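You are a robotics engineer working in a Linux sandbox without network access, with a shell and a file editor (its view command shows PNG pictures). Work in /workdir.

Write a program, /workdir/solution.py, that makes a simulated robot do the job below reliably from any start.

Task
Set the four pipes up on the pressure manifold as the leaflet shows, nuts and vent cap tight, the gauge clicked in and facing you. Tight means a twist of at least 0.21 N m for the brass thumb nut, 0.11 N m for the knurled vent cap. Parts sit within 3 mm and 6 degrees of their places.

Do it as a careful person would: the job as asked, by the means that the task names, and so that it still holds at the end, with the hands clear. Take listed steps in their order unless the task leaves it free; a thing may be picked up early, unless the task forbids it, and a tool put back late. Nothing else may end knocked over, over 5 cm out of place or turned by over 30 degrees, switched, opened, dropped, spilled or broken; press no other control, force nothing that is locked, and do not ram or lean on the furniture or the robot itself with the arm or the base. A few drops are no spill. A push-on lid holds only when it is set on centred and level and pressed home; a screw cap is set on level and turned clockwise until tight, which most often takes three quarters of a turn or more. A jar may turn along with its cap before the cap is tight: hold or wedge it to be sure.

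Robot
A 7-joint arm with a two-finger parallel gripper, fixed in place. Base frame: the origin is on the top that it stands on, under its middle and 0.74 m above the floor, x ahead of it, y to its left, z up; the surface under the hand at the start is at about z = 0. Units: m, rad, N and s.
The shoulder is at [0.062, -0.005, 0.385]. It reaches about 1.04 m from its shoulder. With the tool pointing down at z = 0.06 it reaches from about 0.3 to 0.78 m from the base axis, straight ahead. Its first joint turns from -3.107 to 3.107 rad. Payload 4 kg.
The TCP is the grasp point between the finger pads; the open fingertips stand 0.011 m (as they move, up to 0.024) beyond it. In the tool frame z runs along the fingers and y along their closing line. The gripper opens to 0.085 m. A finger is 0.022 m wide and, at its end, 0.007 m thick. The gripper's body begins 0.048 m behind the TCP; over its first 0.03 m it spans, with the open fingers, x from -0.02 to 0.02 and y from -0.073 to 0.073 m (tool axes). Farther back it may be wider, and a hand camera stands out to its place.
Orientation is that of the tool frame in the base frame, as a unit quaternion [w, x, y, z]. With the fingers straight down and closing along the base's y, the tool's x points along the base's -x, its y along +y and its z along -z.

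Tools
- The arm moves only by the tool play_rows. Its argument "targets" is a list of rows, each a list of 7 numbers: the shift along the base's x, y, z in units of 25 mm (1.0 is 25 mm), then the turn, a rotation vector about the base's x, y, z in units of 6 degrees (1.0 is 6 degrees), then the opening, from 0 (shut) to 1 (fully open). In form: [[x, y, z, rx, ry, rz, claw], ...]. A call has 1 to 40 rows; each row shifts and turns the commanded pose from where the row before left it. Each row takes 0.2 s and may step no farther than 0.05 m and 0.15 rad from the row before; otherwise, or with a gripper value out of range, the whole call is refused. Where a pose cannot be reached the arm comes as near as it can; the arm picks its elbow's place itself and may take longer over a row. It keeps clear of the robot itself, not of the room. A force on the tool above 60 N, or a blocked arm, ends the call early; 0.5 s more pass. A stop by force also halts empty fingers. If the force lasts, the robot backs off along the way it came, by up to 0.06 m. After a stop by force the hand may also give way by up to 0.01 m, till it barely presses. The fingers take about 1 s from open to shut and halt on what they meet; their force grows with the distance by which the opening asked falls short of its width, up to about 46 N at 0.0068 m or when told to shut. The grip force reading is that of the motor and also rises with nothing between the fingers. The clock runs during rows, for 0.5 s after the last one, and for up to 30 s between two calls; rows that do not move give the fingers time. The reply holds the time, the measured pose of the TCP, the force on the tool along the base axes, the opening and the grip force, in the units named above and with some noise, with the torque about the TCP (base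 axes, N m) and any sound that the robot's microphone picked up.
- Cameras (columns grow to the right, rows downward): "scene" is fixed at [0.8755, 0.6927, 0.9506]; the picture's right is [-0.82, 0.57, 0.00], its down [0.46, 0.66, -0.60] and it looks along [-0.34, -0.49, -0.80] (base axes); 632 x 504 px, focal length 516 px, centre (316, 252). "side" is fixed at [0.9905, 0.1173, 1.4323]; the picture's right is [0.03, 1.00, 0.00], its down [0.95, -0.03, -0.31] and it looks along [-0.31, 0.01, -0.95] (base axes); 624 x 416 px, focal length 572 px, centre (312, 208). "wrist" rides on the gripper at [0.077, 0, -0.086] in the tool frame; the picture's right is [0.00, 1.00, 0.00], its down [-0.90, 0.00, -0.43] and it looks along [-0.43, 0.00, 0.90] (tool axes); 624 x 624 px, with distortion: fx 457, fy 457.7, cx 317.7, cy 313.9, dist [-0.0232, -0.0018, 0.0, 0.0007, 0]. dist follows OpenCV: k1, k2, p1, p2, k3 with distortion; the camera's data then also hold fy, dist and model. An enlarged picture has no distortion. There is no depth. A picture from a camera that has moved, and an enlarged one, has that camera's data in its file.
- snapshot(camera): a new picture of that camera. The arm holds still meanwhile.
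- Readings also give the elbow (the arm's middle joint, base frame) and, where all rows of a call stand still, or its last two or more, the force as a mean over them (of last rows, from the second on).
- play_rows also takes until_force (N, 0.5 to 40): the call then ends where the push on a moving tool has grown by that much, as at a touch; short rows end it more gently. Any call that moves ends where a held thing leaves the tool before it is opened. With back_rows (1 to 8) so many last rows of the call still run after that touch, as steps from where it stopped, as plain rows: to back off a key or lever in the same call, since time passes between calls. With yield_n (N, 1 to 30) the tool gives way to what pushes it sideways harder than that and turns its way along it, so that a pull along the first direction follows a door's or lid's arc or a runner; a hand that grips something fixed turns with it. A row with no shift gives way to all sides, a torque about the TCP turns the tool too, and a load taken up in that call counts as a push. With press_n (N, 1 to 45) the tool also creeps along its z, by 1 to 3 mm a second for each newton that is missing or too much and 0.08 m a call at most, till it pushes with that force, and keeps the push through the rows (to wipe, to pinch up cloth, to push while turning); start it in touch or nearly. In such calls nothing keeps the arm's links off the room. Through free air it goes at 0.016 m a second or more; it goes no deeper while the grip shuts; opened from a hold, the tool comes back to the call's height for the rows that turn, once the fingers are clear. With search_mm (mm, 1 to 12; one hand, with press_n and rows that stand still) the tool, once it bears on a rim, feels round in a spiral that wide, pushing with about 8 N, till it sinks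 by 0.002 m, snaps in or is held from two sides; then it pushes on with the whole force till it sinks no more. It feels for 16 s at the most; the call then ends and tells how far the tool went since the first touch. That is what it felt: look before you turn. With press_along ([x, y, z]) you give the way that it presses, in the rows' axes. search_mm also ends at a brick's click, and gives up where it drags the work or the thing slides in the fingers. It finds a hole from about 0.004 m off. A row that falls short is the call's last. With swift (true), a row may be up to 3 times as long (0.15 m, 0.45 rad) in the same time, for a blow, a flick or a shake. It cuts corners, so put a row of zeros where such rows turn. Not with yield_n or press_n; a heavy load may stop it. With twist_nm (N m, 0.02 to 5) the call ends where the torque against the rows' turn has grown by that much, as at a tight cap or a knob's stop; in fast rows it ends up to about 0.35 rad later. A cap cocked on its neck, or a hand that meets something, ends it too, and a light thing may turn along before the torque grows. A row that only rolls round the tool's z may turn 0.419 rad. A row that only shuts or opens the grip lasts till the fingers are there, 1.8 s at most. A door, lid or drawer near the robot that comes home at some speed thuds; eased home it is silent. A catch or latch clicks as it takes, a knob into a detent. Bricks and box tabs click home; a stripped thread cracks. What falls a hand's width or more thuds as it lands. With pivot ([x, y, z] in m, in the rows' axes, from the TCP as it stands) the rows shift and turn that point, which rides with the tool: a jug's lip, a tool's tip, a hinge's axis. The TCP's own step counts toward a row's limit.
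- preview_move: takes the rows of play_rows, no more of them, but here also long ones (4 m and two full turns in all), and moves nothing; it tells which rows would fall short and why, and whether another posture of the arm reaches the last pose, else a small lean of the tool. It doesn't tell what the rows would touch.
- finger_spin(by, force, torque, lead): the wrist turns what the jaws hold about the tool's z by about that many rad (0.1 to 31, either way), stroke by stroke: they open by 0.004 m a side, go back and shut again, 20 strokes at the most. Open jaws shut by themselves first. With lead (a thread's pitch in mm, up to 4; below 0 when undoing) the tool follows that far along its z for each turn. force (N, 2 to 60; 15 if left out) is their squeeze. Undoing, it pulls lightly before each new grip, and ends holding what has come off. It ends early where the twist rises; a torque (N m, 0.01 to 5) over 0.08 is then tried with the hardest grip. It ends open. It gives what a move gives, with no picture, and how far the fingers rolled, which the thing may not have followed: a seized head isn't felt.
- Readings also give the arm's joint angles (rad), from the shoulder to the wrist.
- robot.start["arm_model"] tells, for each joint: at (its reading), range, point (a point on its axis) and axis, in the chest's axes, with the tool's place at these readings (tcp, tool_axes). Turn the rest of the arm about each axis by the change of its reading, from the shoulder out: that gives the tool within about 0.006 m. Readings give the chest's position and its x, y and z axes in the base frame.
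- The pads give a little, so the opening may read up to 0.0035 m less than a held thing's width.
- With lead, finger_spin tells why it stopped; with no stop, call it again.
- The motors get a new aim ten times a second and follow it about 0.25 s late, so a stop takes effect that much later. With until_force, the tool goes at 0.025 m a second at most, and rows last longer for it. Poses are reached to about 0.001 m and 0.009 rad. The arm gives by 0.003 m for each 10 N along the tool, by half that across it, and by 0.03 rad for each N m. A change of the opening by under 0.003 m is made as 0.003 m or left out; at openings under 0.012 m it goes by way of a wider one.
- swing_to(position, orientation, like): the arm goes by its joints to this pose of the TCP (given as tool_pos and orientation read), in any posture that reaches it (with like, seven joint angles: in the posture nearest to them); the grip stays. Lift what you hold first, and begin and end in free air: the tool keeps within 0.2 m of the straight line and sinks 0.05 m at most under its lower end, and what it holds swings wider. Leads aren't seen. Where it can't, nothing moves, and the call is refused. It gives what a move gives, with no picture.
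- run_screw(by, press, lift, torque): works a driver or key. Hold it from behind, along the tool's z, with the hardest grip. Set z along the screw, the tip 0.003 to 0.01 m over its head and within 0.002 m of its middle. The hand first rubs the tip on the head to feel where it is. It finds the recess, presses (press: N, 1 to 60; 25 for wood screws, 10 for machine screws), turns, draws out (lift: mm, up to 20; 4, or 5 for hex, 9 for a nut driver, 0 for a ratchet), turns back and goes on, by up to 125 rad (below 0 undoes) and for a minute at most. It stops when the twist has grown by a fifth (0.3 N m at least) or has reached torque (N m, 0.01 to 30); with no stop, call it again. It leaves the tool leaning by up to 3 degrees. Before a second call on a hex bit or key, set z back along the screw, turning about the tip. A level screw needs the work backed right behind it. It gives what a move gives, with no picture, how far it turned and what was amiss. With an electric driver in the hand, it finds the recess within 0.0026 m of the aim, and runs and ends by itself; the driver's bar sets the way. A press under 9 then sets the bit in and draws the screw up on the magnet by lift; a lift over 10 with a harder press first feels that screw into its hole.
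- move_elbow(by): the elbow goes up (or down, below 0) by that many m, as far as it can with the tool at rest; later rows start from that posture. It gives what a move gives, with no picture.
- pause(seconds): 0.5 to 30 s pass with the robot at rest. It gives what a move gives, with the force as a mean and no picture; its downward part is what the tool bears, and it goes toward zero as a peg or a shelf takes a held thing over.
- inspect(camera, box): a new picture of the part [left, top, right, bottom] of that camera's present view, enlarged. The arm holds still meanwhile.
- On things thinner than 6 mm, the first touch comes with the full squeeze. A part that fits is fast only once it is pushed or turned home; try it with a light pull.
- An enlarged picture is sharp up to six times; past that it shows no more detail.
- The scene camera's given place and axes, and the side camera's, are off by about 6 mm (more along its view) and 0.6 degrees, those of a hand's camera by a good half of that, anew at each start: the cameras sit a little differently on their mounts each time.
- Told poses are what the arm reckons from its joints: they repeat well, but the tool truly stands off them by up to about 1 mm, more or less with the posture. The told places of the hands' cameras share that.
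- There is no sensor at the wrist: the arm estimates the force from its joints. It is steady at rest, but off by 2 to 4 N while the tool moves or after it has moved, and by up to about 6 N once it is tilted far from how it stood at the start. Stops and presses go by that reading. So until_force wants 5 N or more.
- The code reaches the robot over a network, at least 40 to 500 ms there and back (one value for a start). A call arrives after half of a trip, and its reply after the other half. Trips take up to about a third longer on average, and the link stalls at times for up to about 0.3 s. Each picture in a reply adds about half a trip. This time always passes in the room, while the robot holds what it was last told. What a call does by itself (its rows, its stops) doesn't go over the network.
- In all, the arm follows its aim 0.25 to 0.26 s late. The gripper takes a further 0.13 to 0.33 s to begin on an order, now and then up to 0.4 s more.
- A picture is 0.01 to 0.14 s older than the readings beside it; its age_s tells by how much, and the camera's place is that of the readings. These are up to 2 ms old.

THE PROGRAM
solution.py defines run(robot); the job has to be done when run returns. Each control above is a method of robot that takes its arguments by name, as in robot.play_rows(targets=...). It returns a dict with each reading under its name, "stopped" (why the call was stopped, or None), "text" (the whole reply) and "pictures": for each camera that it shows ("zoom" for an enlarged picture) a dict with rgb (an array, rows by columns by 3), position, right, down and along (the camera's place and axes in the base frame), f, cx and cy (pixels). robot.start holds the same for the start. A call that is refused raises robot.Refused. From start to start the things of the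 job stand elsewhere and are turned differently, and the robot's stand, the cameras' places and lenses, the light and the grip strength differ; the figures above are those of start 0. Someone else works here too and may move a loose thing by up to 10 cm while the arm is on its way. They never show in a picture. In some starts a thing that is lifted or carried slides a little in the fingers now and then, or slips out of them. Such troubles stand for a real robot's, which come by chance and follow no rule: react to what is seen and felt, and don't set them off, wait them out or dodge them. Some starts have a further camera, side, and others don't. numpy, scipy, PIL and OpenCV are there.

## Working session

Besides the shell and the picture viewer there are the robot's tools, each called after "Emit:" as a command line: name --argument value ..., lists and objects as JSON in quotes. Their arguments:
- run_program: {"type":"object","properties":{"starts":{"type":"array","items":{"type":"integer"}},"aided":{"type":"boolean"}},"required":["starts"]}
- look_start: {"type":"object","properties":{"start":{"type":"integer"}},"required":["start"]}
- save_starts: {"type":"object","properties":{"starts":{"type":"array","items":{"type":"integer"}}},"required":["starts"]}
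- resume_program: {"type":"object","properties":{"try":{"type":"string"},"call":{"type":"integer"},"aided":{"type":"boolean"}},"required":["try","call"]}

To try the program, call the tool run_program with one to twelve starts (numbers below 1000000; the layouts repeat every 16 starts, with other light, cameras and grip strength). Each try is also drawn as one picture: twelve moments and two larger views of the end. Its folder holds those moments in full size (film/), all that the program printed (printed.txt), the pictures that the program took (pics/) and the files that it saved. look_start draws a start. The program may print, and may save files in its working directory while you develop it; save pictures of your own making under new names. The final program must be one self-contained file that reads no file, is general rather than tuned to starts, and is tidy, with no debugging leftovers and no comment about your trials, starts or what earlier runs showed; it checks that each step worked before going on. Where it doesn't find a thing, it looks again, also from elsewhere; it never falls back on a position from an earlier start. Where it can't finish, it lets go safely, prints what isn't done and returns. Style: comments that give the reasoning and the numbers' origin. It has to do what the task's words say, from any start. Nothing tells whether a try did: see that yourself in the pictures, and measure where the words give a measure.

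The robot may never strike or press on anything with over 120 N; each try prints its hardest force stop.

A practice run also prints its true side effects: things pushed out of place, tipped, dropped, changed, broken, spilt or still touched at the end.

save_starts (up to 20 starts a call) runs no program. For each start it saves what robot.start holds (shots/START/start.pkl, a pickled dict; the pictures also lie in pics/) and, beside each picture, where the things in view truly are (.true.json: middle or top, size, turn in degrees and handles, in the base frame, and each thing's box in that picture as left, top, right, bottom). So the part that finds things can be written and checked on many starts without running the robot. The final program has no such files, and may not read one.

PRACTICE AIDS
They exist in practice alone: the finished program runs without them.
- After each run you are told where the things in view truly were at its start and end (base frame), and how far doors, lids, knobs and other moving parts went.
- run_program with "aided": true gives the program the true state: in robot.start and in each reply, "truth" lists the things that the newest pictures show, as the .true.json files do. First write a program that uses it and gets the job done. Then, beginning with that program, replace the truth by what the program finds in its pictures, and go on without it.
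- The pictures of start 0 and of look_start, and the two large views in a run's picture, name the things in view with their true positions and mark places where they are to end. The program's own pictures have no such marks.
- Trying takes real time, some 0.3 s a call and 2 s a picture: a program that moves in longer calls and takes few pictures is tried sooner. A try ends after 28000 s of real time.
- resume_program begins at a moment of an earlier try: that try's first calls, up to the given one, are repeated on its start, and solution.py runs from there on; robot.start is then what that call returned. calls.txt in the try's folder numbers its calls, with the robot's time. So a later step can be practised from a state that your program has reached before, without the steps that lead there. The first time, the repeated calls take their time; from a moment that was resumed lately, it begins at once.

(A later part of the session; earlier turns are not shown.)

```bash
cd /workdir; echo "=== 12"; awk '/== yoke/{f=1} f' runs/038_start12/dev.txt | grep -v "track manifold" | grep -v "STOP row.*twist" | cut -c1-170 | head -90; echo "=== 6"; awk '/== vent cap/{f=1} f' runs/038_start6/dev.txt | grep -v "track manifold" | cut -c1-200 | head -50; grep -h TRUE runs/038_start*/dev.txt
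```

```text
=== 12
[649 1213s] == yoke (real 1910 cpu 86 rss 337)
[657 1225s] examined nut [550.5, 636.7, 15.1] tilt 0.3 err [0.5, -0.3, -0.9] tilt 0
[657 1225s]   plan nut lean 15 gap 7.0 > lean 15 goal
[669 1248s]   in hand nut w 29.6 moved [-0.3, -0.4, -0.2] [0.0, -0.3, 0.0] sup 0.83
[674 1260s]   in hand nut w 29.6 moved [-0.3, -0.1, -1.0] [-0.0, -0.2, -0.0] sup 0.83
[681 1272s]   STOP row 8: force F [1.8, -0.3, 0.7]
[689 1286s]   sight nut ([0.6, 6.8], 'sup 0.88', 'err [0.0, -0.5, -0.3] tilt 0')
[723 1405s]    stroke 1.67 T [-0.06, -0.11, 0.12] F [0.7, -0.8, -0.1] w 29.6 z 168.4
[729 1414s]   sight nut ([0.4, 2.8], 'sup 0.87', 'err [-0.0, -0.6, -0.3] tilt 0')
[749 1472s]   sight nut ([0.6, 0.4], 'sup 0.88', 'err [-0.0, -0.7, -0.6] tilt 0')
[750 1472s]   sight nut ([0.6, 0.5], 'sup 0.89', 'err [-0.0, -0.8, -0.6] tilt 0')
[750 1472s]   confirm nut aside 1.0 over 3.5 turned 0.9 sup 0.75 err [-0.8, 0.5, 2.4] tilt 0
[750 1472s] == left nut (real 2949 cpu 90 rss 337)
[758 1487s] examined nut [547.6, 562.7, 15.5] tilt 0.3 err [0.6, -0.3, -0.5] tilt 0
[758 1487s]   plan nut lean 15 gap 7.0 > lean 15 goal
[767 1507s]   in hand nut w 30.1 moved [-0.2, -0.1, 0.4] [-0.0, 1.2, -0.0] sup 0.77
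[771 1515s]   in hand nut w 30.1 moved [0.3, -0.5, -0.8] [-0.0, -0.8, -0.0] sup 0.83
[778 1527s]   STOP row 8: force F [2.0, -0.4, 0.6]
[785 1538s]   sight nut ([0.5, 6.5], 'sup 0.87', 'err [0.4, -0.4, -0.6] tilt 0')
[831 1688s]   sight nut ([0.3, 1.9], 'sup 0.88', 'err [-0.0, -0.3, -0.2] tilt 0')
[848 1725s]   sight nut ([0.7, 0.3], 'sup 0.88', 'err [0.1, -0.4, -0.7] tilt 0')
[852 1731s]   sight nut ([0.2, 0.3], 'sup 0.89', 'err [0.2, -0.7, -0.7] tilt 0')
[863 1775s]    stroke 2.24 T [0.14, -0.14, 0.07] F [1.1, -2.0, -0.5] w 29.1 z 167.9
[867 1793s]    stroke 2.41 T [0.08, -0.13, 0.03] F [0.3, -2.0, 0.2] w 29.1 z 168.6
[872 1805s]    stroke 0.12 T [0.01, -0.09, 0.18] F [0.4, -0.2, -1.5] w 30.1 z 168.6
[876 1811s]    stroke 0.09 T [-0.13, -0.05, 0.13] F [-0.5, 0.3, 0.3] w 29.6 z 168.8
[881 1816s]   sight nut ([0.3, -0.5], 'sup 0.87', 'err [0.1, -0.4, -0.5] tilt 0')
[885 1822s]   sight nut ([0.4, 0.3], 'sup 0.89', 'err [0.4, -0.5, -0.8] tilt 0')
[891 1844s]    stroke 2.47 T [-0.06, 0.02, 0.33] F [1.4, -1.6, 0.9] w 29.6 z 168.1
[899 1874s]    stroke 0.16 T [0.33, -0.21, -0.08] F [-1.5, -2.9, 0.6] w 29.1 z 169.0
[903 1881s]    stroke 0.15 T [0.37, -0.23, 0.06] F [0.1, -1.9, -0.1] w 29.1 z 168.7
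[908 1886s]   sight nut ([0.2, -0.7], 'sup 0.87', 'err [0.3, -0.3, -0.8] tilt 0')
[909 1886s]   sight nut ([0.2, -0.7], 'sup 0.86', 'err [0.3, -0.3, -0.7] tilt 0')
[909 1886s]   confirm nut aside 1.4 over 2.4 turned 0.6 sup 0.71 err [-1.0, 0.5, 2.3] tilt 0
[909 1886s] == right nut, and both nuts tight (real 4547 cpu 98 rss 337)
[917 1900s] examined cap [445.8, 561.2, 18.3] tilt 0.1 
[917 1900s]   plan cap lean 0 gap 7.0 > lean 0 goal
[928 1921s]   in hand cap w 28.0 moved [0.7, -0.5, 0.2] [0.1, 0.8, -0.0] sup 0.73
[932 1931s]   in hand cap w 28.0 moved [0.1, -0.2, -1.1] [0.0, -0.1, -0.0] sup 0.77
[938 1948s]   in hand cap w 28.0 moved [-0.3, 0.1, -0.4] [0.0, 0.3, -0.0] sup 0.78
[942 1956s] >> vent cap: the cap needs a new grip; trying again.
[942 1956s] RECOVER held None w 41.6 tool [531.0, -227.0, 64.0]
[949 1969s] reviewed; undone ['vent cap']
[958 1983s] examined cap [526.8, -222.7, 10.3] tilt 0.2 
[958 1983s]   plan cap lean 15 gap 7.0 > lean 15 goal
[970 2009s]   in hand cap w 26.9 moved [1.3, -0.7, -0.5] [-0.1, 0.6, 0.0] sup 0.71
[974 2022s]   in hand cap w 26.9 moved [0.3, 0.0, -0.3] [-0.0, 0.2, 0.0] sup 0.78
[989 2048s]   sight cap ([0.6, 2.7], 'sup 0.69', '')
[1026 2153s]    stroke 0.31 T [-0.21, 0.0, 0.27] F [0.0, -1.2, -1.8] w 27.2 z 56.9
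[1030 2165s]    stroke 1.18 T [0.0, 0.11, -0.03] F [-0.6, -1.1, -1.6] w 28.0 z 56.2
[1051 2228s]    stroke 0.4 T [-0.02, -0.14, 0.18] F [0.0, -1.1, -0.2] w 28.0 z 57.4
[1059 2249s]    stroke 0.21 T [-0.24, -0.05, 0.09] F [0.6, -2.1, -0.9] w 27.2 z 56.5
[1063 2256s]    stroke 0.04 T [-0.03, -0.43, -0.06] F [-1.6, -1.4, -1.7] w 27.5 z 56.9
[1070 2267s]   sight cap ([1.2, -0.5], 'sup 0.78', '')
[1071 2267s]   sight cap ([1.2, -0.6], 'sup 0.74', '')
[1071 2267s]   confirm cap aside 1.2 over -0.6 turned 0.2 sup 0.74 
[1071 2267s] == vent cap (real 5647 cpu 106 rss 337)
[1079 2282s] examined gauge [367.0, 653.4, 17.6] tilt 90.1 
[1079 2282s]   plan gauge lean 30 gap 7.0 > lean 60 station [399.0, 597.0, 12.0] tilt 0
[1088 2302s]   in hand gauge w 48.0 moved [0.1, -0.3, -0.1] [-0.0, 0.3, -0.0] sup 0.81
[1092 2315s]   in hand gauge w 48.0 moved [0.2, 0.5, -0.7] [0.1, -0.0, -0.0] sup 0.72
[1100 2327s]   STOP row 6: force F [4.0, -4.9, 1.7]
[1101 2333s]   STOP row 3: it sank and bears again, or is held from two sides F [3.7, -2.7, 2.1]
[1112 2351s]   track yoke tray [0.6, -1.5] 0.26 sup 0.64
[1112 2351s] examined gauge [401.2, 592.6, 47.9] tilt 0.6 
[1112 2351s]   plan gauge lean 1 gap 7.0 > lean 0 goal
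[1123 2371s]   in hand gauge w 47.7 moved [-0.8, -0.1, 0.2] [-1.0, -0.1, 0.1] sup 0.74
[1127 2382s]   in hand gauge w 47.7 moved [0.4, -0.1, -0.5] [-0.3, 0.1, -0.0] sup 0.74
[1134 2394s]   STOP row 10: force F [0.0, -0.4, 1.0]
[1135 2398s]   STOP row 12: force F [-0.9, -1.4, -0.9]
[1135 2398s]   SOUND [('heard', 'snap')]
[1139 2403s]   confirm gauge aside 0.0 over 0.1 turned 0.6 sup 0.64 
[1139 2403s] == gauge (real 5827 cpu 111 rss 337)
[1145 2412s] reviewed; undone []
[1145 2412s] TRUE aside/over/tilt gas 0.7/1.5/0 gas 0.5/1.5/0 gas 0.7/1.5/0 gas 1.0/1.5/0 blu 0.3/1.0/0 gre 0.8/1.0/0 bla 0.7/1.0/0 yel 0.4/1.0/0 sto 1.0/0.5/0 sto 0.5/0.
[1145 2412s] >> DONE
[1157 2437s]    stroke 0.16 T [0.04, -0.24, -0.12] F [1.5, -1.5, 1.8] w 27.2 z 56.9
[1161 2444s]    stroke 0.15 T [0.14, -0.18, 0.01] F [0.8, -0.5, -0.7] w 27.2 z 56.7
[1165 2452s]    stroke 0.21 T [-0.09, 0.05, 0.0] F [1.6, -1.6, -0.4] w 27.2 z 56.5
[1169 2459s]    stroke 0.22 T [0.07, -0.12, -0.01] F [0.2, -2.1, 1.3] w 27.2 z 57.1
[1174 2472s] >> STRIP cap 0.3:0.16 0.4:0.15 0.55:0.21 0.75:0.22 1.0:None
[1185 2499s] >> STRIP nut 0.45:None
=== 6
[1076 1781s] == vent cap (real 5105 cpu 103 rss 335)
[1086 1793s] examined gauge [175.6, 380.9, 14.5] tilt 95.9 
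[1086 1793s]   plan gauge lean 37 gap 7.0 > lean 60 station [146.0, 220.0, 12.0] tilt 0
[1096 1814s]   in hand gauge w 48.0 moved [0.4, 0.5, -0.7] [-0.0, 0.6, 0.1] sup 0.75
[1099 1815s] >> gauge: the arm doesn't reach; trying again.
[1099 1815s] RECOVER held gauge w 48.0 tool [153.0, 384.0, 57.0]
[1105 1833s]   in hand gauge w 48.0 moved [1.0, -0.2, 0.2] [-0.0, 0.0, -0.0] sup 0.80
[1112 1841s] >> gauge: the gauge needs a new grip; trying again.
[1112 1841s] RECOVER held None w 61.6 tool [648.0, -210.0, 72.0]
[1120 1853s] reviewed; undone ['gauge']
[1129 1864s] examined gauge [647.8, -232.5, 17.1] tilt 90.1 
[1129 1864s]   plan gauge lean 45 gap 7.0 > lean 45 station [146.0, 220.0, 12.0] tilt 0
[1141 1884s]   in hand gauge w 48.0 moved [-0.1, 0.5, -0.7] [0.1, 0.2, -0.1] sup 0.83
[1147 1902s]   in hand gauge w 48.0 moved [-0.5, 0.3, -0.8] [-0.1, 0.1, 0.1] sup 0.74
[1161 1916s] examined gauge [147.5, 220.5, 47.5] tilt 1.3 
[1161 1916s]   plan gauge lean 14 gap 7.0 > lean 15 goal
[1175 1935s]   in hand gauge w 47.2 moved [-0.1, -0.6, 0.2] [0.6, -0.1, 0.0] sup 0.75
[1179 1946s]   in hand gauge w 47.2 moved [-1.0, 1.0, -0.4] [0.1, -0.1, 0.0] sup 0.71
[1186 1954s]   STOP row 10: force F [0.4, 1.0, 4.3]
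[1187 1957s]   STOP row 12: force F [0.3, 0.4, 4.0]
[1189 1962s]   SOUND [('heard', 'snap')]
[1193 1966s]   confirm gauge aside 0.3 over 0.2 turned 1.5 sup 0.61 
[1193 1966s] == gauge (real 5360 cpu 114 rss 335)
[1200 1975s] reviewed; undone []
[1200 1975s] TRUE aside/over/tilt gas 0.4/1.5/0 gas 0.7/1.5/0 gas 0.5/1.5/0 gas 0.6/1.5/0 blu 0.4/1.0/0 gre 0.6/1.0/0 bla 0.5/1.0/0 yel 0.8/1.0/0 sto 0.7/0.5/0 sto 0.7/0.5/0 sto 0.5/0.5/0 sto 0.8/0.5/
[1200 1975s] >> DONE
[1210 1996s]    stroke 0.22 T [0.02, -0.13, -0.06] F [-0.7, 0.0, 0.2] w 27.3 z 54.8
[1215 2002s]    stroke 0.16 T [0.16, 0.06, 0.0] F [0.1, 0.3, 0.9] w 27.7 z 54.7
[1219 2008s]    stroke 0.33 T [-0.24, 0.01, 0.05] F [-0.9, 2.3, 1.2] w 27.3 z 54.2
[1223 2015s]    stroke 0.29 T [-0.21, 0.08, 0.13] F [0.3, 1.9, 0.3] w 27.3 z 54.1
[1228 2026s] >> STRIP cap 0.3:0.22 0.4:0.16 0.55:0.33 0.75:0.29 1.0:None
[1240 2042s]    stroke 0.12 T [-0.26, 0.29, 0.23] F [1.0, 1.8, 1.6] w 29.3 z 167.7
[1244 2050s]    stroke 0.68 T [-0.21, 0.08, 0.02] F [0.5, 0.8, -0.4] w 29.3 z 167.7
[1249 2064s] >> STRIP nut 0.45:0.12 0.6:0.68 0.8:None
[1210 2044s] TRUE aside/over/tilt gas 0.9/1.5/0 gas 1.1/1.5/0 gas 1.2/1.5/0 gas 0.4/1.5/0 blu 1.0/1.0/0 gre 0.9/1.0/0 bla 0.9/1.0/0 yel 0.4/1.0/180 sto 1.6/0.5/0 sto 1.4/0.5/0 sto 1.2/0.5/0 sto 0.6/0.5/0 yok 0.1/1.0/0 nut 1.1/1.0/0 nut 1.0/1.0/0
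[1176 2102s] TRUE aside/over/tilt gas 1.3/1.5/0 gas 0.7/1.5/0 gas 0.8/1.5/0 gas 0.3/1.5/0 blu 0.3/1.0/0 gre 0.4/1.0/0 bla 0.8/1.0/0 yel 0.4/1.0/0 sto 1.7/0.5/0 sto 0.4/0.5/0 sto 0.8/0.5/0 sto 0.3/0.5/0 yok 0.7/1.0/0 nut 0.8/1.0/0 nut 0.5/1.0/0
[1145 2412s] TRUE aside/over/tilt gas 0.7/1.5/0 gas 0.5/1.5/0 gas 0.7/1.5/0 gas 1.0/1.5/0 blu 0.3/1.0/0 gre 0.8/1.0/0 bla 0.7/1.0/0 yel 0.4/1.0/0 sto 1.0/0.5/0 sto 0.5/0.5/0 sto 0.5/0.5/0 sto 0.3/0.5/0 yok 0.7/1.0/0 nut 0.5/1.0/0 nut 0.5/1.0/0
[1368 2222s] TRUE aside/over/tilt gas 0.6/1.5/0 gas 0.3/1.5/0 gas 0.8/1.5/0 gas 0.4/1.5/0 blu 0.5/1.0/0 gre 1.2/1.0/0 bla 1.1/1.0/0 yel 0.4/1.0/180 sto 0.6/0.5/0 sto 1.2/0.5/0 sto 0.8/0.5/0 sto 0.4/0.5/0 yok 1.2/0.9/0 nut 0.7/1.0/0 nut 0.3/1.0/0
[1254 2030s] TRUE aside/over/tilt gas 0.7/1.5/0 gas 1.4/1.5/0 gas 0.5/1.5/0 gas 0.9/1.5/0 blu 0.4/1.0/0 gre 0.8/1.0/0 bla 0.5/1.0/0 yel 0.9/1.0/0 sto 0.3/0.5/0 sto 0.8/0.5/0 sto 0.5/0.5/0 sto 0.4/0.5/0 yok 0.2/0.9/0 nut 0.6/1.0/0 nut 0.4/1.0/0
[1200 1975s] TRUE aside/over/tilt gas 0.4/1.5/0 gas 0.7/1.5/0 gas 0.5/1.5/0 gas 0.6/1.5/0 blu 0.4/1.0/0 gre 0.6/1.0/0 bla 0.5/1.0/0 yel 0.8/1.0/0 sto 0.7/0.5/0 sto 0.7/0.5/0 sto 0.5/0.5/0 sto 0.8/0.5/0 yok 0.8/0.9/0 nut 0.7/1.0/0 nut 0.2/1.0/0
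```

```bash
cd /workdir; awk '/== black/{f=1} f' runs/038_start4/dev.txt | grep -v "track manifold" | cut -c1-200 | head -24; echo; for s in 0 1 4 5 6 10 12; do echo "=== $s"; awk '/== yoke/{exit} 1' runs/038_start$s/dev.txt | grep -E ">>|NOT THERE|FIND|SOUGHT|SOUND|UNWOUND|None|track gasket tray|STOP.*(left|60|block)|pushed" | cut -c1-150; done
```

```text
[585 809s] == black pipe on port 3 (real 1195 cpu 107 rss 471)
[594 820s] examined yellow pipe [258.1, -246.8, 16.4] tilt 89.8 err [0.1, 0.2, 0.4] tilt 90
[594 820s]   plan yellow pipe lean 30 gap 7.0 > lean 60 station [584.0, -128.0, 8.0] tilt 0
[606 842s]   in hand yellow pipe w 30.8 moved [-0.0, -0.0, 0.4] [0.1, -0.2, 0.1] sup 0.84
[611 855s]   in hand yellow pipe w 30.8 moved [-0.2, 0.3, 0.2] [0.0, 0.2, 0.0] sup 0.80
[629 876s] examined yellow pipe [585.5, -128.1, 53.8] tilt 0.1 err [0.5, -0.1, 0.8] tilt 180
[629 876s]   plan yellow pipe lean 0 gap 7.0 > lean 0 goal
[641 892s]   in hand yellow pipe w 31.5 moved [0.0, -0.2, 0.3] [-0.0, -0.1, -0.0] sup 0.77
[646 904s]   in hand yellow pipe w 31.5 moved [-0.2, 0.6, -0.4] [0.1, 0.1, 0.0] sup 0.82
[649 908s]   STOP row 12: force F [-0.6, 1.4, 3.6]
[652 911s]   confirm yellow pipe aside 0.7 over 0.5 turned 0.3 sup 0.83 err [0.5, 0.3, 0.5] tilt 180
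[652 911s] == yellow pipe on port 4 (real 1339 cpu 111 rss 471)
[660 919s] examined stopper [510.2, -106.2, 27.9] tilt 0.3 err [0.2, -0.2, -0.1] tilt 0
[660 919s]   plan stopper lean 0 gap 7.0 > lean 0 goal
[669 934s]   in hand stopper w 35.9 moved [-0.3, 0.4, -0.3] [0.1, -0.1, 0.0] sup 0.88
[673 941s]   in hand stopper w 35.9 moved [0.1, 0.0, -0.4] [0.1, 0.0, 0.0] sup 0.84
[680 950s]   STOP row 8: force F [1.0, 2.0, -0.4]
[682 969s]   STOP row 5: force F [-0.9, 0.6, 1.3]
[685 972s]   confirm stopper aside 0.3 over 0.7 turned 0.3 sup 0.88 err [0.7, -0.4, 0.3] tilt 0
[685 972s] == stopper on port 1 (real 1482 cpu 113 rss 471)
[693 980s] examined stopper [449.8, -172.5, 28.1] tilt 0.2 err [0.8, 0.5, 0.1] tilt 0
[693 980s]   plan stopper lean 0 gap 7.0 > lean 0 goal
[702 994s]   in hand stopper w 35.5 moved [-0.0, -0.0, 0.1] [-0.0, 0.1, 0.0] sup 0.86
[706 1002s]   in hand stopper w 35.5 moved [-0.1, 0.8, -0.3] [0.1, 0.0, -0.0] sup 0.82

=== 0
[136 187s]   pushed, opening 52.0
[146 197s]   track gasket tray [2.6, -2.1] -0.77 sup 0.68
[184 247s]   track gasket tray [-0.8, 0.3] 0.23 sup 0.92
[195 270s]   pushed, opening 52.0
[228 314s]   UNWOUND [0.06, 0.33, -0.03, 1.59, 0.03, 0.52, -0.02]
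[264 362s]   track gasket tray [0.1, -0.2] 0.14 sup 0.83
[275 386s]   pushed, opening 52.0
[285 396s]   track gasket tray [-0.1, -6.3] 0.67 sup 0.76
[352 501s]   pushed, opening 52.0
[362 510s]   track gasket tray [3.9, -5.2] -1.72 sup 0.88
=== 1
[133 197s]   pushed, opening 52.0
[187 280s]   pushed, opening 52.0
[197 291s]   track gasket tray [0.8, 0.7] -0.19 sup 0.80
[258 395s]   pushed, opening 52.0
[269 407s]   track gasket tray [2.7, -4.5] -1.11 sup 0.77
[319 498s]   pushed, opening 52.0
[329 509s]   track gasket tray [1.0, 0.4] -0.24 sup 0.89
[345 532s] FIND NEAR True stopper [572.0, -311.9, 23.2] tilt 149.4 err [2.0, 1.1, -4.8] tilt 0
[564 863s]   plan stopper None
[564 863s] >> stopper on port 2: there is no room to grip the stopper; trying again.
[564 863s] RECOVER held None w 85.1 tool [599.0, -296.0, 162.0]
=== 4
[224 274s]   pushed, opening 52.0
[234 284s]   track gasket tray [0.7, -1.0] -0.51 sup 0.74
[288 367s]   track gasket tray [0.1, -0.9] -0.14 sup 0.88
[299 391s]   pushed, opening 52.0
[308 399s]   track gasket tray [0.1, -1.7] 0.35 sup 0.78
[362 483s]   pushed, opening 52.0
[371 491s]   track gasket tray [-7.0, -9.3] 3.06 sup 0.79
[419 561s]   pushed, opening 52.0
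[429 570s]   track gasket tray [0.9, 0.8] -0.19 sup 0.79
[485 660s] FIND NEAR True yellow pipe [258.2, -246.5, 15.0] tilt 90.3 err [0.2, 0.5, -1.0] tilt 90
=== 5
[137 176s]   pushed, opening 52.0
[211 281s]   pushed, opening 52.0
[290 392s]   pushed, opening 52.0
[353 481s]   pushed, opening 52.0
[618 848s]   track gasket tray [-1.4, -0.0] 0.31 sup 0.90
=== 6
[137 184s]   pushed, opening 52.0
[147 193s]   track gasket tray [1.2, -0.8] 0.57 sup 0.83
[201 278s]   pushed, opening 52.0
[265 365s]   pushed, opening 52.0
[328 457s]   pushed, opening 52.0
[378 528s]   STOP row 3: the held thing left the tool F [1.3, 1.2, -1.4]
=== 10
[136 192s]   pushed, opening 52.0
[145 201s]   track gasket tray [0.9, -1.5] -0.38 sup 0.73
[205 296s]   pushed, opening 52.0
[216 307s]   track gasket tray [0.2, -1.4] 0.27 sup 0.73
[288 424s]   pushed, opening 52.0
[356 523s]   pushed, opening 52.0
[365 532s]   track gasket tray [2.0, 6.7] -4.32 sup 0.49
[381 554s] FIND NEAR True stopper [555.7, -260.8, 26.3] tilt 0.2 err [-0.3, 0.2, -1.7] tilt 0
[396 578s] FIND NEAR True stopper [463.9, -241.5, 26.5] tilt 0.0 err [-0.1, -0.5, -1.5] tilt 0
[407 601s]   pushed, opening 52.0
[416 610s]   track gasket tray [17.2, -2.2] -0.05 sup 0.94
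[431 630s] FIND NEAR True stopper [464.1, -241.4, 26.9] tilt 0.3 err [0.1, -0.4, -1.1] tilt 0
[445 653s] FIND NEAR True stopper [555.6, -260.8, 26.3] tilt 0.2 err [-0.4, 0.2, -1.7] tilt 0
[465 690s]   pushed, opening 52.0
[475 700s]   track gasket tray [0.7, -0.5] -0.16 sup 0.86
=== 12
[130 232s]   pushed, opening 52.0
[140 246s]   track gasket tray [0.4, -0.5] -0.25 sup 0.79
[199 368s]   pushed, opening 52.0
[209 380s]   track gasket tray [0.5, -1.6] 0.42 sup 0.84
[250 462s]   pushed, opening 52.0
[260 476s]   track gasket tray [0.3, -0.8] -0.15 sup 0.93
[318 592s]   pushed, opening 52.0
[328 605s]   track gasket tray [0.8, -0.3] -0.19 sup 0.86
```

```bash
cd /workdir; cat src/65_gasket.py src/47_grips.py src/48_plans.py
```

```text
# ---------------------------------------------------------------------------
# Pushing a gasket with one pad
# ---------------------------------------------------------------------------

# A gasket lies on a ledge, 12 mm over the tray, round a boss that fills its
# bore. One pad presses 1.5 mm into its rim, lifts that side over the boss and
# pushes it off. These are the pad's places: ahead of the rim, and its tip's
# height over the gasket's underside (mm).
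FLICK = ((-2, -6.5), (1.5, -6.5), (6, 5), (36, 5))
# Likewise for lifting the low side of one that hangs steeply on its port, till it is level over it.
RIGHTING = ((-3, -18), (1.5, -18), (0.5, -1), (-4, -1))

Push = collections.namedtuple("Push", "cost tools opening landing")


def on_peg(gasket):
    return gasket.centre()[2] > 0.018 and np.hypot(*gasket.at[:2, 2]) < 0.2


def pushes(frame, path, landing, cost, terrain, openings):
    """Each way to take a pad along a path. The frame lies under the gasket's middle, with x ahead."""
    # The hand may lean along the pad's face, where the arm's reach calls for it.
    for side, lean, opening in itertools.product((-1, 1), (0, 0.12, -0.12, 0.24, -0.24), openings):
        rot = turn((lean, 0, 0)) @ turn(UP * side * np.pi / 2) @ DOWN
        tools = np.array([frame @ pose(np.array([x - 18.5, 0, z]) * MM + (opening / 2, 0, 0) - rot[:, 2] * tip(opening), rot)
                          for x, z in path])
        swept = np.array([tools[0], tools[2], *blend(tools[2], tools[3], 0.011)])
        total = (cost + 3 * abs(lean) + (terrain.strain(swept) + 0.3 * posture(raised(swept, 0.13))[2]).max()
                 + terrain.cramp(raised(swept, 1.5 * MM), opening).max())
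        if np.isfinite(total):
            yield Push(total, tools, opening, landing)


def flicks(gasket, others):
    """Ways to push the gasket off its peg, the best first."""
    terrain, found = Terrain(others, gasket.centre()), []
    foot, (grips, costs) = gasket.centre() - UP * 1.5 * MM, grips_of("gasket")
    for yaw in np.radians(np.arange(0, 360, 15)):
        frame = pose(foot, turn(UP * yaw))
        # It lands with its front on the tray and its back on the ledge.
        landing = frame @ pose((0.031, 0, -0.006), turn((0, 0.35, 0)))
        spots = apply(frame, [(0.033 + r * np.cos(a), r * np.sin(a), 0) for r in (0, 0.011, 0.022) for a in np.linspace(-2, 2, 13)])
        if terrain.under(spots, 2 * MM).max() < 0.012:
            cost = (Access("gasket", grips, landing, terrain).costs + costs).min() + 0.5 * np.ptp(terrain.under(spots)) / TRAY_TOP
            found += pushes(frame, FLICK, landing, cost, terrain, [0.052])
    return sorted(found, key=lambda push: push.cost)


def rightings(gasket, over_port, others):
    """Ways to level a gasket that hangs steeply on its port, the best first."""
    terrain, uphill, found = Terrain(others, gasket.centre()), heading(-gasket.at[:3, 2] * gasket.at[2, 2]), []
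    for aside in np.radians(np.arange(-45, 46, 15)):
        frame = pose(over_port[:3, 3], turn(UP * (uphill + aside)))
        found += pushes(frame, RIGHTING, gasket.at, 2 * aside ** 2, terrain, (0.041, 0.05))
    return sorted(found, key=lambda push: push.cost)
# ---------------------------------------------------------------------------
# Choosing grips
# ---------------------------------------------------------------------------

# For each kind, in mm: its width between the pads; the stretch of its side that
# the pads bear on; and how far the fingertips may reach past that stretch's
# middle. Last comes the most that the hand may lean against the part's axis.
HOLDS = {"stopper": (36, (12, 25), (6, 2.5), 180), "nut": (29.6, (6, 15), (4.5, 2), 180),
         "cap": (27.4, (1, 17), (6, 2), 180), "gauge": (48, (-10, 8), (7, 2), 180), "yoke": (34, (0, 10), (4, 1.5), 15)}
HOLDS.update({pipe: (32, (54, 90), (12, 6), 90) for pipe in PIPES})
# A gasket is taken by its wall, since it squashes out of a grip from outside.
WALL = 5.7 * MM
# The gap left at each pad on the way in or out, and what a narrow one costs.
GAPS = {7 * MM: 0.0, 4 * MM: 0.15, 2.5 * MM: 0.4}


def width_of(kind):
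    return WALL if kind == "gasket" else HOLDS[kind][0] * MM


def wall_grips():
    """Only a corner of the pads dips into a gasket: the whole 22 mm would wedge in its bore and stay there."""
    grips, costs = [], []
    for lean, side, (depth, cost) in itertools.product(np.radians((-45, -30, 30, 45)), (-1, 1), ((4.5, 0), (2.2, 0.6))):
        rot = turn((0, lean, 0)) @ DOWN
        # The line along which the pad cuts the gasket's top is centred on the wall.
        corner = np.array([depth / np.tan(2 * lean), side * 15.5, 3 - depth]) * MM
        grips.append(pose(corner - rot @ (np.sign(lean) * 11 * MM, 0, tip(WALL)), rot))
        # With a lean over 0 the camera sees the gasket at a graze, and judges its place less well.
        costs.append(cost + 0.25 * (lean > 0))
    return np.array(grips), np.array(costs)


@functools.lru_cache(None)
def grips_of(kind):
    """The ways to hold a kind, as tool poses in its frame, and a cost for each."""
    if kind == "gasket":
        return wall_grips()
    width, (low, high), depths, most = HOLDS[kind]
    grips, costs = [], []
    for lean, aside, depth in itertools.product(range(-165, 181, 15), (0, -5, 5), depths):
        rot = turn((0, np.radians(lean), 0)) @ DOWN
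        # The grip is the better, the longer the line of contact that lies on the pad.
        line = np.outer(np.linspace(low - high, high - low, 40) / 2, rot[2]) + (aside, 0, -depth)
        contact = (high - low) * ((np.abs(line[:, 0]) < 10) & (line[:, 2] < -0.5)).mean()
        if abs(lean) <= most and contact > 5:
            grips.append(pose(MM * UP * (low + high) / 2 + rot @ (-aside * MM, 0, depth * MM - tip(width * MM)), rot))
            costs.append(0.6 * ramp(contact, min(0.9 * (high - low), 25), 4) + 0.02 * abs(aside))
    if kind == "gauge":
        # Its case is a drum with its back up, and any diameter clear of the stem will do.
        case = pose((0, 0, 0.048), turn((-np.pi / 2, 0, 0)))
        yaws = [(side + by, abs(by) / 200) for side in (-90, 90) for by in range(-45, 46, 15)]
        grips = [case @ flat_pose(0, 0, 0, np.radians(yaw)) @ grip for yaw, _ in yaws for grip in grips]
        costs = [cost + more for _, more in yaws for cost in costs]
    return np.array(grips), np.array(costs)


@functools.lru_cache(None)
def symmetries(kind):
    """The turns that leave a kind looking the same."""
    yaws = {"gauge": [0], "yoke": [0, 180]}.get(kind, range(0, 360, 10))
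    flips = [np.eye(4)]
    if kind in PIPES or kind == "gasket":
        flips.append(pose(2 * Thing(kind, np.eye(4)).middle, DOWN))
    return np.array([flat_pose(0, 0, 0, np.radians(yaw)) @ flip for yaw in yaws for flip in flips])


def way_in(tools):
    """The direction from which the fingers slide over a part: from above, along the pads."""
    closing = tools[..., :3, 1]
    return unit(UP - closing * closing[..., 2:])


# A way to have the hand on a thing: the thing's pose, the tool's, and the opening on the way in or out.
Way = collections.namedtuple("Way", "at tool opening")


class Access:
    """For each grip of a kind, the best way to have it on a thing at one pose, and its cost."""

    def __init__(self, kind, grips, at, terrain, gaps=GAPS, like=None):
        self.twins = at @ symmetries(kind)
        self.tools = self.twins[None] @ grips[:, None]
        rises, slants = self.tools[..., 2, 2], np.abs(self.tools[..., 2, 1])
        some = np.nonzero((rises < -0.4) & (slants < 0.52))
        tools = self.tools[some]
        # The arm has to reach it at the height of travel, too.
        strain = terrain.strain(tools) + 0.3 * posture(raised(tools, 0.13))[2]
        strain += 0.5 * np.arccos(np.clip(-rises[some], -1, 1)) ** 2 + 3 * slants[some] ** 2
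        if like:
            strain += np.minimum(10 * np.linalg.norm(tools[:, :3, :3] - like.tool[:3, :3], axis=(1, 2)), 2)
        some, tools, strain = tuple(index[strain < 9] for index in some), tools[strain < 9], strain[strain < 9]
        openings = {width_of(kind) + 2 * gap: gaps[gap] for gap in gaps}
        self.openings = list(openings)
        costs = np.full((*rises.shape, len(openings)), np.inf)
        before = shifted(tools, 0.03 * way_in(tools))
        for k, opening in enumerate(openings):
            costs[(*some, k)] = strain + openings[opening] + np.maximum(terrain.cramp(tools, opening), terrain.cramp(before, opening))
        self.best = costs.reshape(len(grips), -1).argmin(axis=1)
        self.costs = costs.min(axis=(1, 2))

    def way(self, grip):
        twin, opening = divmod(self.best[grip], len(self.openings))
        return Way(self.twins[twin], self.tools[grip, twin], self.openings[opening])
# ---------------------------------------------------------------------------
# Planning: from where a part lies to its place, putting it down on the way if need be
# ---------------------------------------------------------------------------

# The tilts (degrees) at which a part stays put when it is set down for a new grip.
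STATION_TILTS = {"stopper": (0, 61), "nut": (0, 90), "cap": (0, 90), "gauge": (90,)}
# What it costs to put a part down and take it anew.
REGRIP = 0.6
WIDE_GAP = {7 * MM: 0.0}


def clearings(thing, others, table, count=2):
    """Level, free places within easy reach, as x, y and height. `table` holds
    points known to lie on the table, so all between them does, too."""
    terrain = Terrain(others)
    xy = terrain.low + terrain.step * np.moveaxis(np.indices(terrain.heights.shape), 0, -1)
    on_table = np.zeros(terrain.heights.shape, np.uint8)
    cv2.fillConvexPoly(on_table, cv2.convexHull(np.int32((table - terrain.low)[:, ::-1] / terrain.step)), 1)

    def distance(free):
        return ndimage.distance_transform_edt(free) * terrain.step

    level = np.maximum(*(distance((np.abs(terrain.heights - floor) < 2 * MM) & (on_table > 0)) for floor in (0, TRAY_TOP)))
    merit = (3 * np.minimum(level, thing.radius + 0.035) + np.minimum(distance(terrain.heights < 0.035), 0.12)
             + 0.5 * np.minimum(distance(terrain.heights < 0.16), 0.2) - 0.1 * np.linalg.norm(xy - thing.centre()[:2], axis=2)
             - np.maximum(np.abs(np.linalg.norm(xy - SHOULDER[:2], axis=2) - 0.5), 0.06))
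    merit[level < thing.radius + 0.008] = -np.inf
    found = []
    while len(found) < count and np.isfinite(merit.max()):
        best = np.unravel_index(merit.argmax(), merit.shape)
        found.append((*xy[best], TRAY_TOP * (terrain.heights[best] > 4 * MM)))
        merit[np.linalg.norm(xy - xy[best], axis=2) < 0.15] = -np.inf
    return found


def stations(thing, grips, others, table, drop=0.0):
    """Poses in which the thing may be set down, or let fall by `drop`, each as an Access."""
    found = []
    for x, y, floor in clearings(thing, others, table):
        terrain = Terrain(others, np.array([x, y]))
        for tilt in STATION_TILTS.get(thing.kind, (0,)):
            for yaw in range(0, 360, 30) if tilt or thing.kind in OBLONG else (0,):
                rot = turn(UP * np.radians(yaw)) @ turn((np.radians(tilt), 0, 0))
                found.append(Access(thing.kind, grips, resting(thing, rot, x, y, floor + drop).at, terrain, WIDE_GAP))
    if thing.kind == "gauge":
        # It stands upright only in the holder on the tray, with its hexagon on the rim.
        for tray in (other for other in others if other.kind == "yoke tray"):
            terrain = Terrain(others, (tray.at @ HOLDER)[:3, 3])
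            found += [Access("gauge", grips, tray.at @ HOLDER @ flat_pose(0, 0, 12 * MM, np.radians(yaw)), terrain, WIDE_GAP)
                      for yaw in range(0, 360, 30)]
    return found


def plan(thing, goal, others, table):
    """The first move on the cheapest way to the goal, or without one to any station: the Way to
    take the thing, the Way to leave it, and whether that is at the goal. None if there is no way."""
    grips, grip_costs = grips_of(thing.kind)
    taking = Access(thing.kind, grips, thing.at, Terrain(others, thing.centre()))
    first = taking.costs + grip_costs
    # For each grip: what the rest of the way costs once the thing is held in it, and where it goes next.
    to_go, ends, end = np.full(len(grips), np.inf), np.full(len(grips), None), None
    if goal is not None:
        ends[:] = end = Access(thing.kind, grips, goal, Terrain(others, goal[:3, 3]))
        # A part goes into its place best with the hand in line with it.
        to_go = end.costs + 1.5 * np.arccos(np.clip(-grips[:, 2, 2], -1, 1)) ** 2
    if (first + to_go).min() >= first.min() + (to_go + grip_costs).min() + REGRIP:
        for stop in stations(thing, grips, others, table) * 3:
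            via = stop.costs + (REGRIP + (stop.costs + grip_costs + to_go).min() if end else 0)
            ends[via < to_go] = stop
            to_go = np.minimum(via, to_go)
    grip = (first + to_go).argmin()
    return (taking.way(grip), ends[grip].way(grip), ends[grip] is end) if np.isfinite(first + to_go)[grip] else None
```

```bash
cd /workdir; cat src/60_hands.py src/45_room.py src/67_thread.py
```

```text
# ---------------------------------------------------------------------------
# Handling: taking parts, and setting them down
# ---------------------------------------------------------------------------

# How far (m and rad, along the tool's axes) a part may sit from where it was gripped.
# The pads keep it square to their closing line, but meet up to 1.5 mm off the middle.
IN_HAND = np.array([2.5 * MM, 2 * MM, 2.5 * MM, 0.02, 0.15, 0.02])
# A force at which a part that is being set down has landed.
LANDED = 7


class Hands(Bench):
    def grips(self, thing):
        """Whether the fingers are shut on the thing. The pads give, so its width reads up to 3.5 mm low."""
        return -3.7 * MM < self.arm.width - width_of(thing.kind) < 2.5 * MM

    def look_again(self, thing):
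        """A last look at a thing under the hand, from a posture that shares its errors with the grip."""
        seen = fit(thing, [self.snap(thing)], self.without(thing), np.array([MM, MM, 0.3 * MM, 0.01, 0.01, 0.01]), FINE)
        if seen.support < 0.4:
            raise Trouble(f"the {thing.kind} is no longer where it was")
        thing.move(seen.at)

    def pick(self, thing, way):
        """Grips a thing that has just been examined, and lifts it clear."""
        arm, grip = self.arm, inverse(way.at) @ way.tool
        back = 0.03 * way_in(way.tool)
        thing.move(way.at)
        self.travel(shifted(way.tool, back + 0.01 * UP), way.opening)
        arm.settle(shifted(way.tool, back + 0.01 * UP), MM)
        self.look_again(thing)
        tool = thing.at @ grip
        arm.line(shifted(tool, back))
        arm.settle(shifted(tool, back))
        self.check(arm.line(tool, 0.003, until_force=BUMP))
        arm.settle(tool, 0.8 * MM)
        arm.grip(0)
        if not self.grips(thing):
            arm.grip(way.opening)
            raise Trouble(f"the fingers missed the {thing.kind}")
        self.things.remove(thing)
        self.held = thing
        at = inverse(arm.tool) @ thing.at
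        thing.move(self.squared(thing.placed(at)))
        self.check(arm.line(shifted(tool, back), 0.006))
        self.look_in_hand()

    @staticmethod
    def squared(thing):
        """The pose in the tool's frame that the shutting pads give to a thing."""
        gauge = thing.kind == "gauge"
        axis, middle = thing.at[:3, 1 if gauge else 2], apply(thing.at, UP * 0.048 if gauge else thing.middle)
        rot = turn_onto(axis, axis * (1, 0, 1)) @ thing.at[:3, :3]
        if thing.kind == "yoke":
            rot = turn_onto(rot[:, 0], rot[:, 0] * (1, 0, 1)) @ rot
        aside = np.sign(middle[1]) * (18.5 * MM - WALL / 2) if thing.kind == "gasket" else 0
        return pose((middle[0], aside, middle[2]), rot) @ pose(-apply(inverse(thing.at), middle))

    def look_in_hand(self):
        """Measures how the held thing sits in the fingers, where it may have slid."""
        thing, tool = self.in_hand(), self.arm.tool
        if not self.grips(thing):
            raise Trouble(f"the {thing.kind} has left the fingers")
        view, axes = self.snap(thing, 0.01), tool[:3, :3]
        seen = fit(thing, [view], (), IN_HAND, FINE, axes)
        if seen.support < 0.65:
            pivot = tool @ pose(UP * (tip(self.arm.width) - 0.008))
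            guesses = [thing.placed(pivot @ pose(np.array([x, 0, z]) * MM, turn((0, lean, 0))) @ inverse(pivot) @ thing.at)
                       for x, z, lean in itertools.product((-5, 0, 5), (-4, 0, 4, 9), (-0.25, 0, 0.25))]
            guesses.sort(key=lambda guess: -likeness(guess, [view]))
            fits = [fit(guess, [view], (), IN_HAND, (4, 2.5) + FINE, axes) for guess in guesses[:5]]
            seen = max([seen] + fits, key=lambda each: each.support + 0.05 * (each is seen))
        self.held.support = seen.support
        if seen.support > 0.4:
            self.held.move(inverse(tool) @ seen.at)

    def hover(self, at, height):
        """Carries the held thing to a height over a pose and makes sure of the grip. Returns the tool pose for that pose."""
        self.travel(raised(at @ inverse(self.held.at), height))
        self.look_in_hand()
        return at @ inverse(self.held.at)

    def let_go(self, opening, rise=0.04):
        """Opens the fingers and draws them off. Returns the thing, as it was left."""
        arm, thing = self.arm, self.held
        thing.move(self.in_hand().at)
        self.things.append(thing)
        self.held = None
        arm.aim = arm.tool
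        arm.grip(opening)
        back = shifted(arm.aim, 0.03 * way_in(arm.aim))
        arm.follow(blend(arm.aim, back, 0.006) + blend(back, raised(back, rise - 0.03), 0.02))
        return thing

    def lower(self, tool, past, short=2.5 * MM):
        """Lowers the held thing till it lands, which may be `past` a tool pose or `short` of it.
        Where it lands on a rim instead, it feels round for the hole."""
        arm = self.arm
        arm.line(raised(tool, -past), 0.002, until_force=LANDED)
        if arm.tool[2, 3] > tool[2, 3] + 4 * MM and self.grips(self.held):
            arm.follow([arm.aim] * 3, press_n=10, search_mm=4, press_along=[0, 0, -1])
            arm.aim = arm.tool
            if arm.tool[2, 3] > tool[2, 3] + short:
                raise Trouble(f"the {self.held.kind} met something on its way down")
        if not self.grips(self.held):
            raise Trouble(f"the {self.held.kind} has left the fingers")

    def put_down(self, way):
        """Sets the held thing down at a station."""
        arm, entry = self.arm, STEM * (self.held.kind == "gauge" and tilt_of(way.at) < 0.1)
        tool = self.hover(way.at, entry + 0.015)
        if entry:
            tray = self.one("yoke tray")
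            before = tray.at
            self.track(tray, [self.snap(), self.snap(self.held.placed(way.at), 0.02)])
            tool = tray.at @ inverse(before) @ tool
        arm.line(raised(tool, entry + 4 * MM))
        arm.settle(raised(tool, entry + 4 * MM))
        self.lower(tool, 0.7 * MM)
        self.let_go(way.opening)

    def set_aside(self):
        """Gets rid of the held thing, in whatever grip it is. Where the fingertips stand out below it, it has to fall a little."""
        for drop in np.array([0, 4, 10]) * MM:
            stops = stations(self.held, inverse(self.held.at)[None], self.things, self.table, drop)
            best = min(stops, key=lambda stop: stop.costs[0], default=None)
            if best and np.isfinite(best.costs[0]):
                return self.put_down(best.way(0))
        # In this grip it can't stand, so it is laid down just as the upright hand holds it.
        for x, y, floor in clearings(self.held, self.things, self.table, 1):
            tool = from_polar([*to_polar(flat_pose(x, y, 0))[:2], 0.2, 0, 0, 0])
            self.travel(tool)
            self.arm.line(raised(tool, floor - 0.2), 0.005, until_force=LANDED)
            return self.let_go(min(self.arm.width + 0.014, FULL_OPEN))
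        raise Trouble(f"there is nowhere to put the {self.held.kind}")

    def make_room(self, thing):
        """Moves the nearest loose part that can be gripped away from a thing that can't."""
        def gap(other):
            return cKDTree(other.corners()).query(thing.corners())[0].min()

        for other in sorted((other for other in self.without(thing) if other.kind in PARTS), key=gap):
            if gap(other) < 0.08 and not other.seated and other.kind != "gasket":
                self.examine(other)
                move = plan(other, None, self.without(other), self.table)
                if move:
                    self.pick(other, move[0])
                    return self.put_down(move[1])
        raise Trouble(f"there is no room to grip the {thing.kind}")

    def fetch(self, thing, goal):
        """Takes a thing that has just been examined in a grip that suits its goal."""
        for _ in range(5):
            move = plan(thing, goal, self.without(thing), self.table)
            if move:
                take, leave, at_goal = move
                self.pick(thing, take)
                if at_goal:
                    return
                self.put_down(leave)
            else:
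                self.make_room(thing)
            self.examine(thing)
        raise Trouble(f"the {thing.kind} won't come into a grip that suits")

    def recover(self):
        """After trouble: backs off upward, and takes note of a part that has left the fingers."""
        arm = self.arm
        arm.aim = arm.tool
        if self.held and not self.grips(self.held):
            thing, self.held = self.held, None
            fallen = thing.placed(arm.tool @ thing.at)
            thing.move(resting(thing, fallen.at[:3, :3], *fallen.centre()[:2], 0).at)
            self.things.append(thing)
        arm.line(raised(arm.aim, 0.04), 0.008, until_force=40)
# ---------------------------------------------------------------------------
# Room for the hand
# ---------------------------------------------------------------------------

def widened(heights, cells):
    return cv2.dilate(heights, cv2.getStructuringElement(cv2.MORPH_ELLIPSE, (2 * int(round(cells)) + 1,) * 2))


class Terrain:
    """A height map of the things round a place, or without one a coarse map of
    the whole table. The hand comes and goes straight up and down, so a pose
    that is over the map has a free way too."""

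    MARGINS = np.array([20, 12, 8, 6, 4, 3, 2, 1, 0]) * MM

    def __init__(self, things, centre=None):
        half, self.step = (1.1, 4 * MM) if centre is None else (0.36, MM)
        centre = np.zeros(2) if centre is None else centre[:2]
        self.things, self.size = things, int(2 * half / self.step)
        self.low = np.round((centre - half) / self.step) * self.step
        heights = np.zeros(self.size ** 2, np.float32)
        for thing in things:
            if np.abs(thing.centre()[:2] - centre).max() < half + thing.radius:
                xy, top, _ = thing.columns(self.step)
                np.maximum.at(heights, self.cells(xy), top)
        self.heights = heights.reshape(self.size, self.size)
        self.heights[[0, -1]] = self.heights[:, [0, -1]] = 0
        self.maps = {}

    def cells(self, points):
        cells = np.clip(np.round((points[..., :2] - self.low) / self.step).astype(int), 0, self.size - 1)
        return cells[..., 0] * self.size + cells[..., 1]

    def under(self, points, margin=0.0):
        """The greatest height within a margin of each point."""
        if margin not in self.maps:
            self.maps[margin] = widened(self.heights, margin / self.step).ravel()
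        return self.maps[margin][self.cells(points)]

    def room(self, tools, opening):
        """The widest margin that the hand keeps at each tool pose; below 0 where it touches."""
        points = hand_points(round(opening, 3))
        # The fingertips' places are known best, so they may pass closest over things.
        sag = 0.7 * MM + 4 * MM * ramp(tip(opening) - points[:, 2], 0.01, 0.045)
        room = np.full(len(tools), self.MARGINS[0])
        for first in range(0, len(tools), 50):
            some = tools[first:first + 50]
            world = (points @ some[:, :3, :3].transpose(0, 2, 1) + some[:, None, :3, 3] - np.outer(sag, UP)).reshape(-1, 3)
            which = first + np.repeat(np.arange(len(some)), len(points))
            for margin, less in zip(self.MARGINS, np.r_[self.MARGINS[1:], -MM]):
                low = world[:, 2] < self.under(world, margin)
                which, world = which[low], world[low]
                room[which] = less
        return room

    def cramp(self, tools, opening):
        """A cost for having little room."""
        room = self.room(tools, opening)
        return np.where(room < 0, np.inf, np.interp(room / MM, (0, 2, 4, 8, 20), (1.5, 0.6, 0.3, 0.1, 0)))

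    def table(self):
        return self if self.step > MM else Terrain(self.things)

    def strain(self, tools):
        """A cost for the arm's posture; without end where its limbs, 0.1 m thick, would touch something."""
        wrist, elbow, cost = posture(tools)
        limbs = np.concatenate([np.linspace(end, elbow, 7) for end in (wrist, SHOULDER + 0 * wrist)])
        return np.where((limbs[..., 2] - 0.065 > self.table.under(limbs, 0.05)).all(axis=0), cost, np.inf)

    def shortfall(self, tool, points, floor):
        """How far the tool has to rise for the points to pass well over everything, and over `floor`."""
        world = apply(tool, points)
        return (np.maximum(self.under(world, 0.02) + 0.025, floor) - world[:, 2]).max()
# ---------------------------------------------------------------------------
# Threads
# ---------------------------------------------------------------------------

# For each kind: its pitch, which is the way down in one turn, and the twist (N m) that ends the
# tightening. The task asks for 0.21 and 0.11; the arm's estimate is off by up to 0.1 in a slow turn.
Thread = collections.namedtuple("Thread", "pitch twist")
THREADS = {"nut": Thread(1.25 * MM, 0.32), "cap": Thread(1.0 * MM, 0.22)}
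# The turn in one row. A stop comes a row late, so more would strain a thread that is tight.
STROKE_STEP = np.radians(4)


def stroke(part, others, opening):
    """Tool poses that turn a part clockwise, as far as there is room. Under the yoke's end the hand has to lean."""
    terrain, found = Terrain(others, part.centre()), []
    twins = np.array([part.at @ flat_pose(0, 0, 0, -yaw) for yaw in np.arange(0, 2 * np.pi - 1e-6, STROKE_STEP)])
    for grip, cost in zip(*grips_of(part.kind)):
        lean = np.arccos(np.clip(-grip[2, 2], -1, 1))
        if lean < 0.6:
            tools = twins @ grip
            costs = terrain.strain(tools) + posture(raised(tools, 0.13))[2] + terrain.cramp(raised(tools, -MM), opening)
            for rows in (61, 51, 41, 33, 27, 21, 17, 13, 9):
                worst = ndimage.maximum_filter1d(costs, rows, mode="wrap", origin=-(rows // 2))
                found.append((worst.min() + cost + lean + 25 / rows, np.roll(tools, -worst.argmin(), axis=0)[:rows]))
    cost, tools = min(found, key=lambda each: each[0])
    if not np.isfinite(cost):
        raise Trouble(f"there is no room to turn the {part.kind}")
    return tools
```

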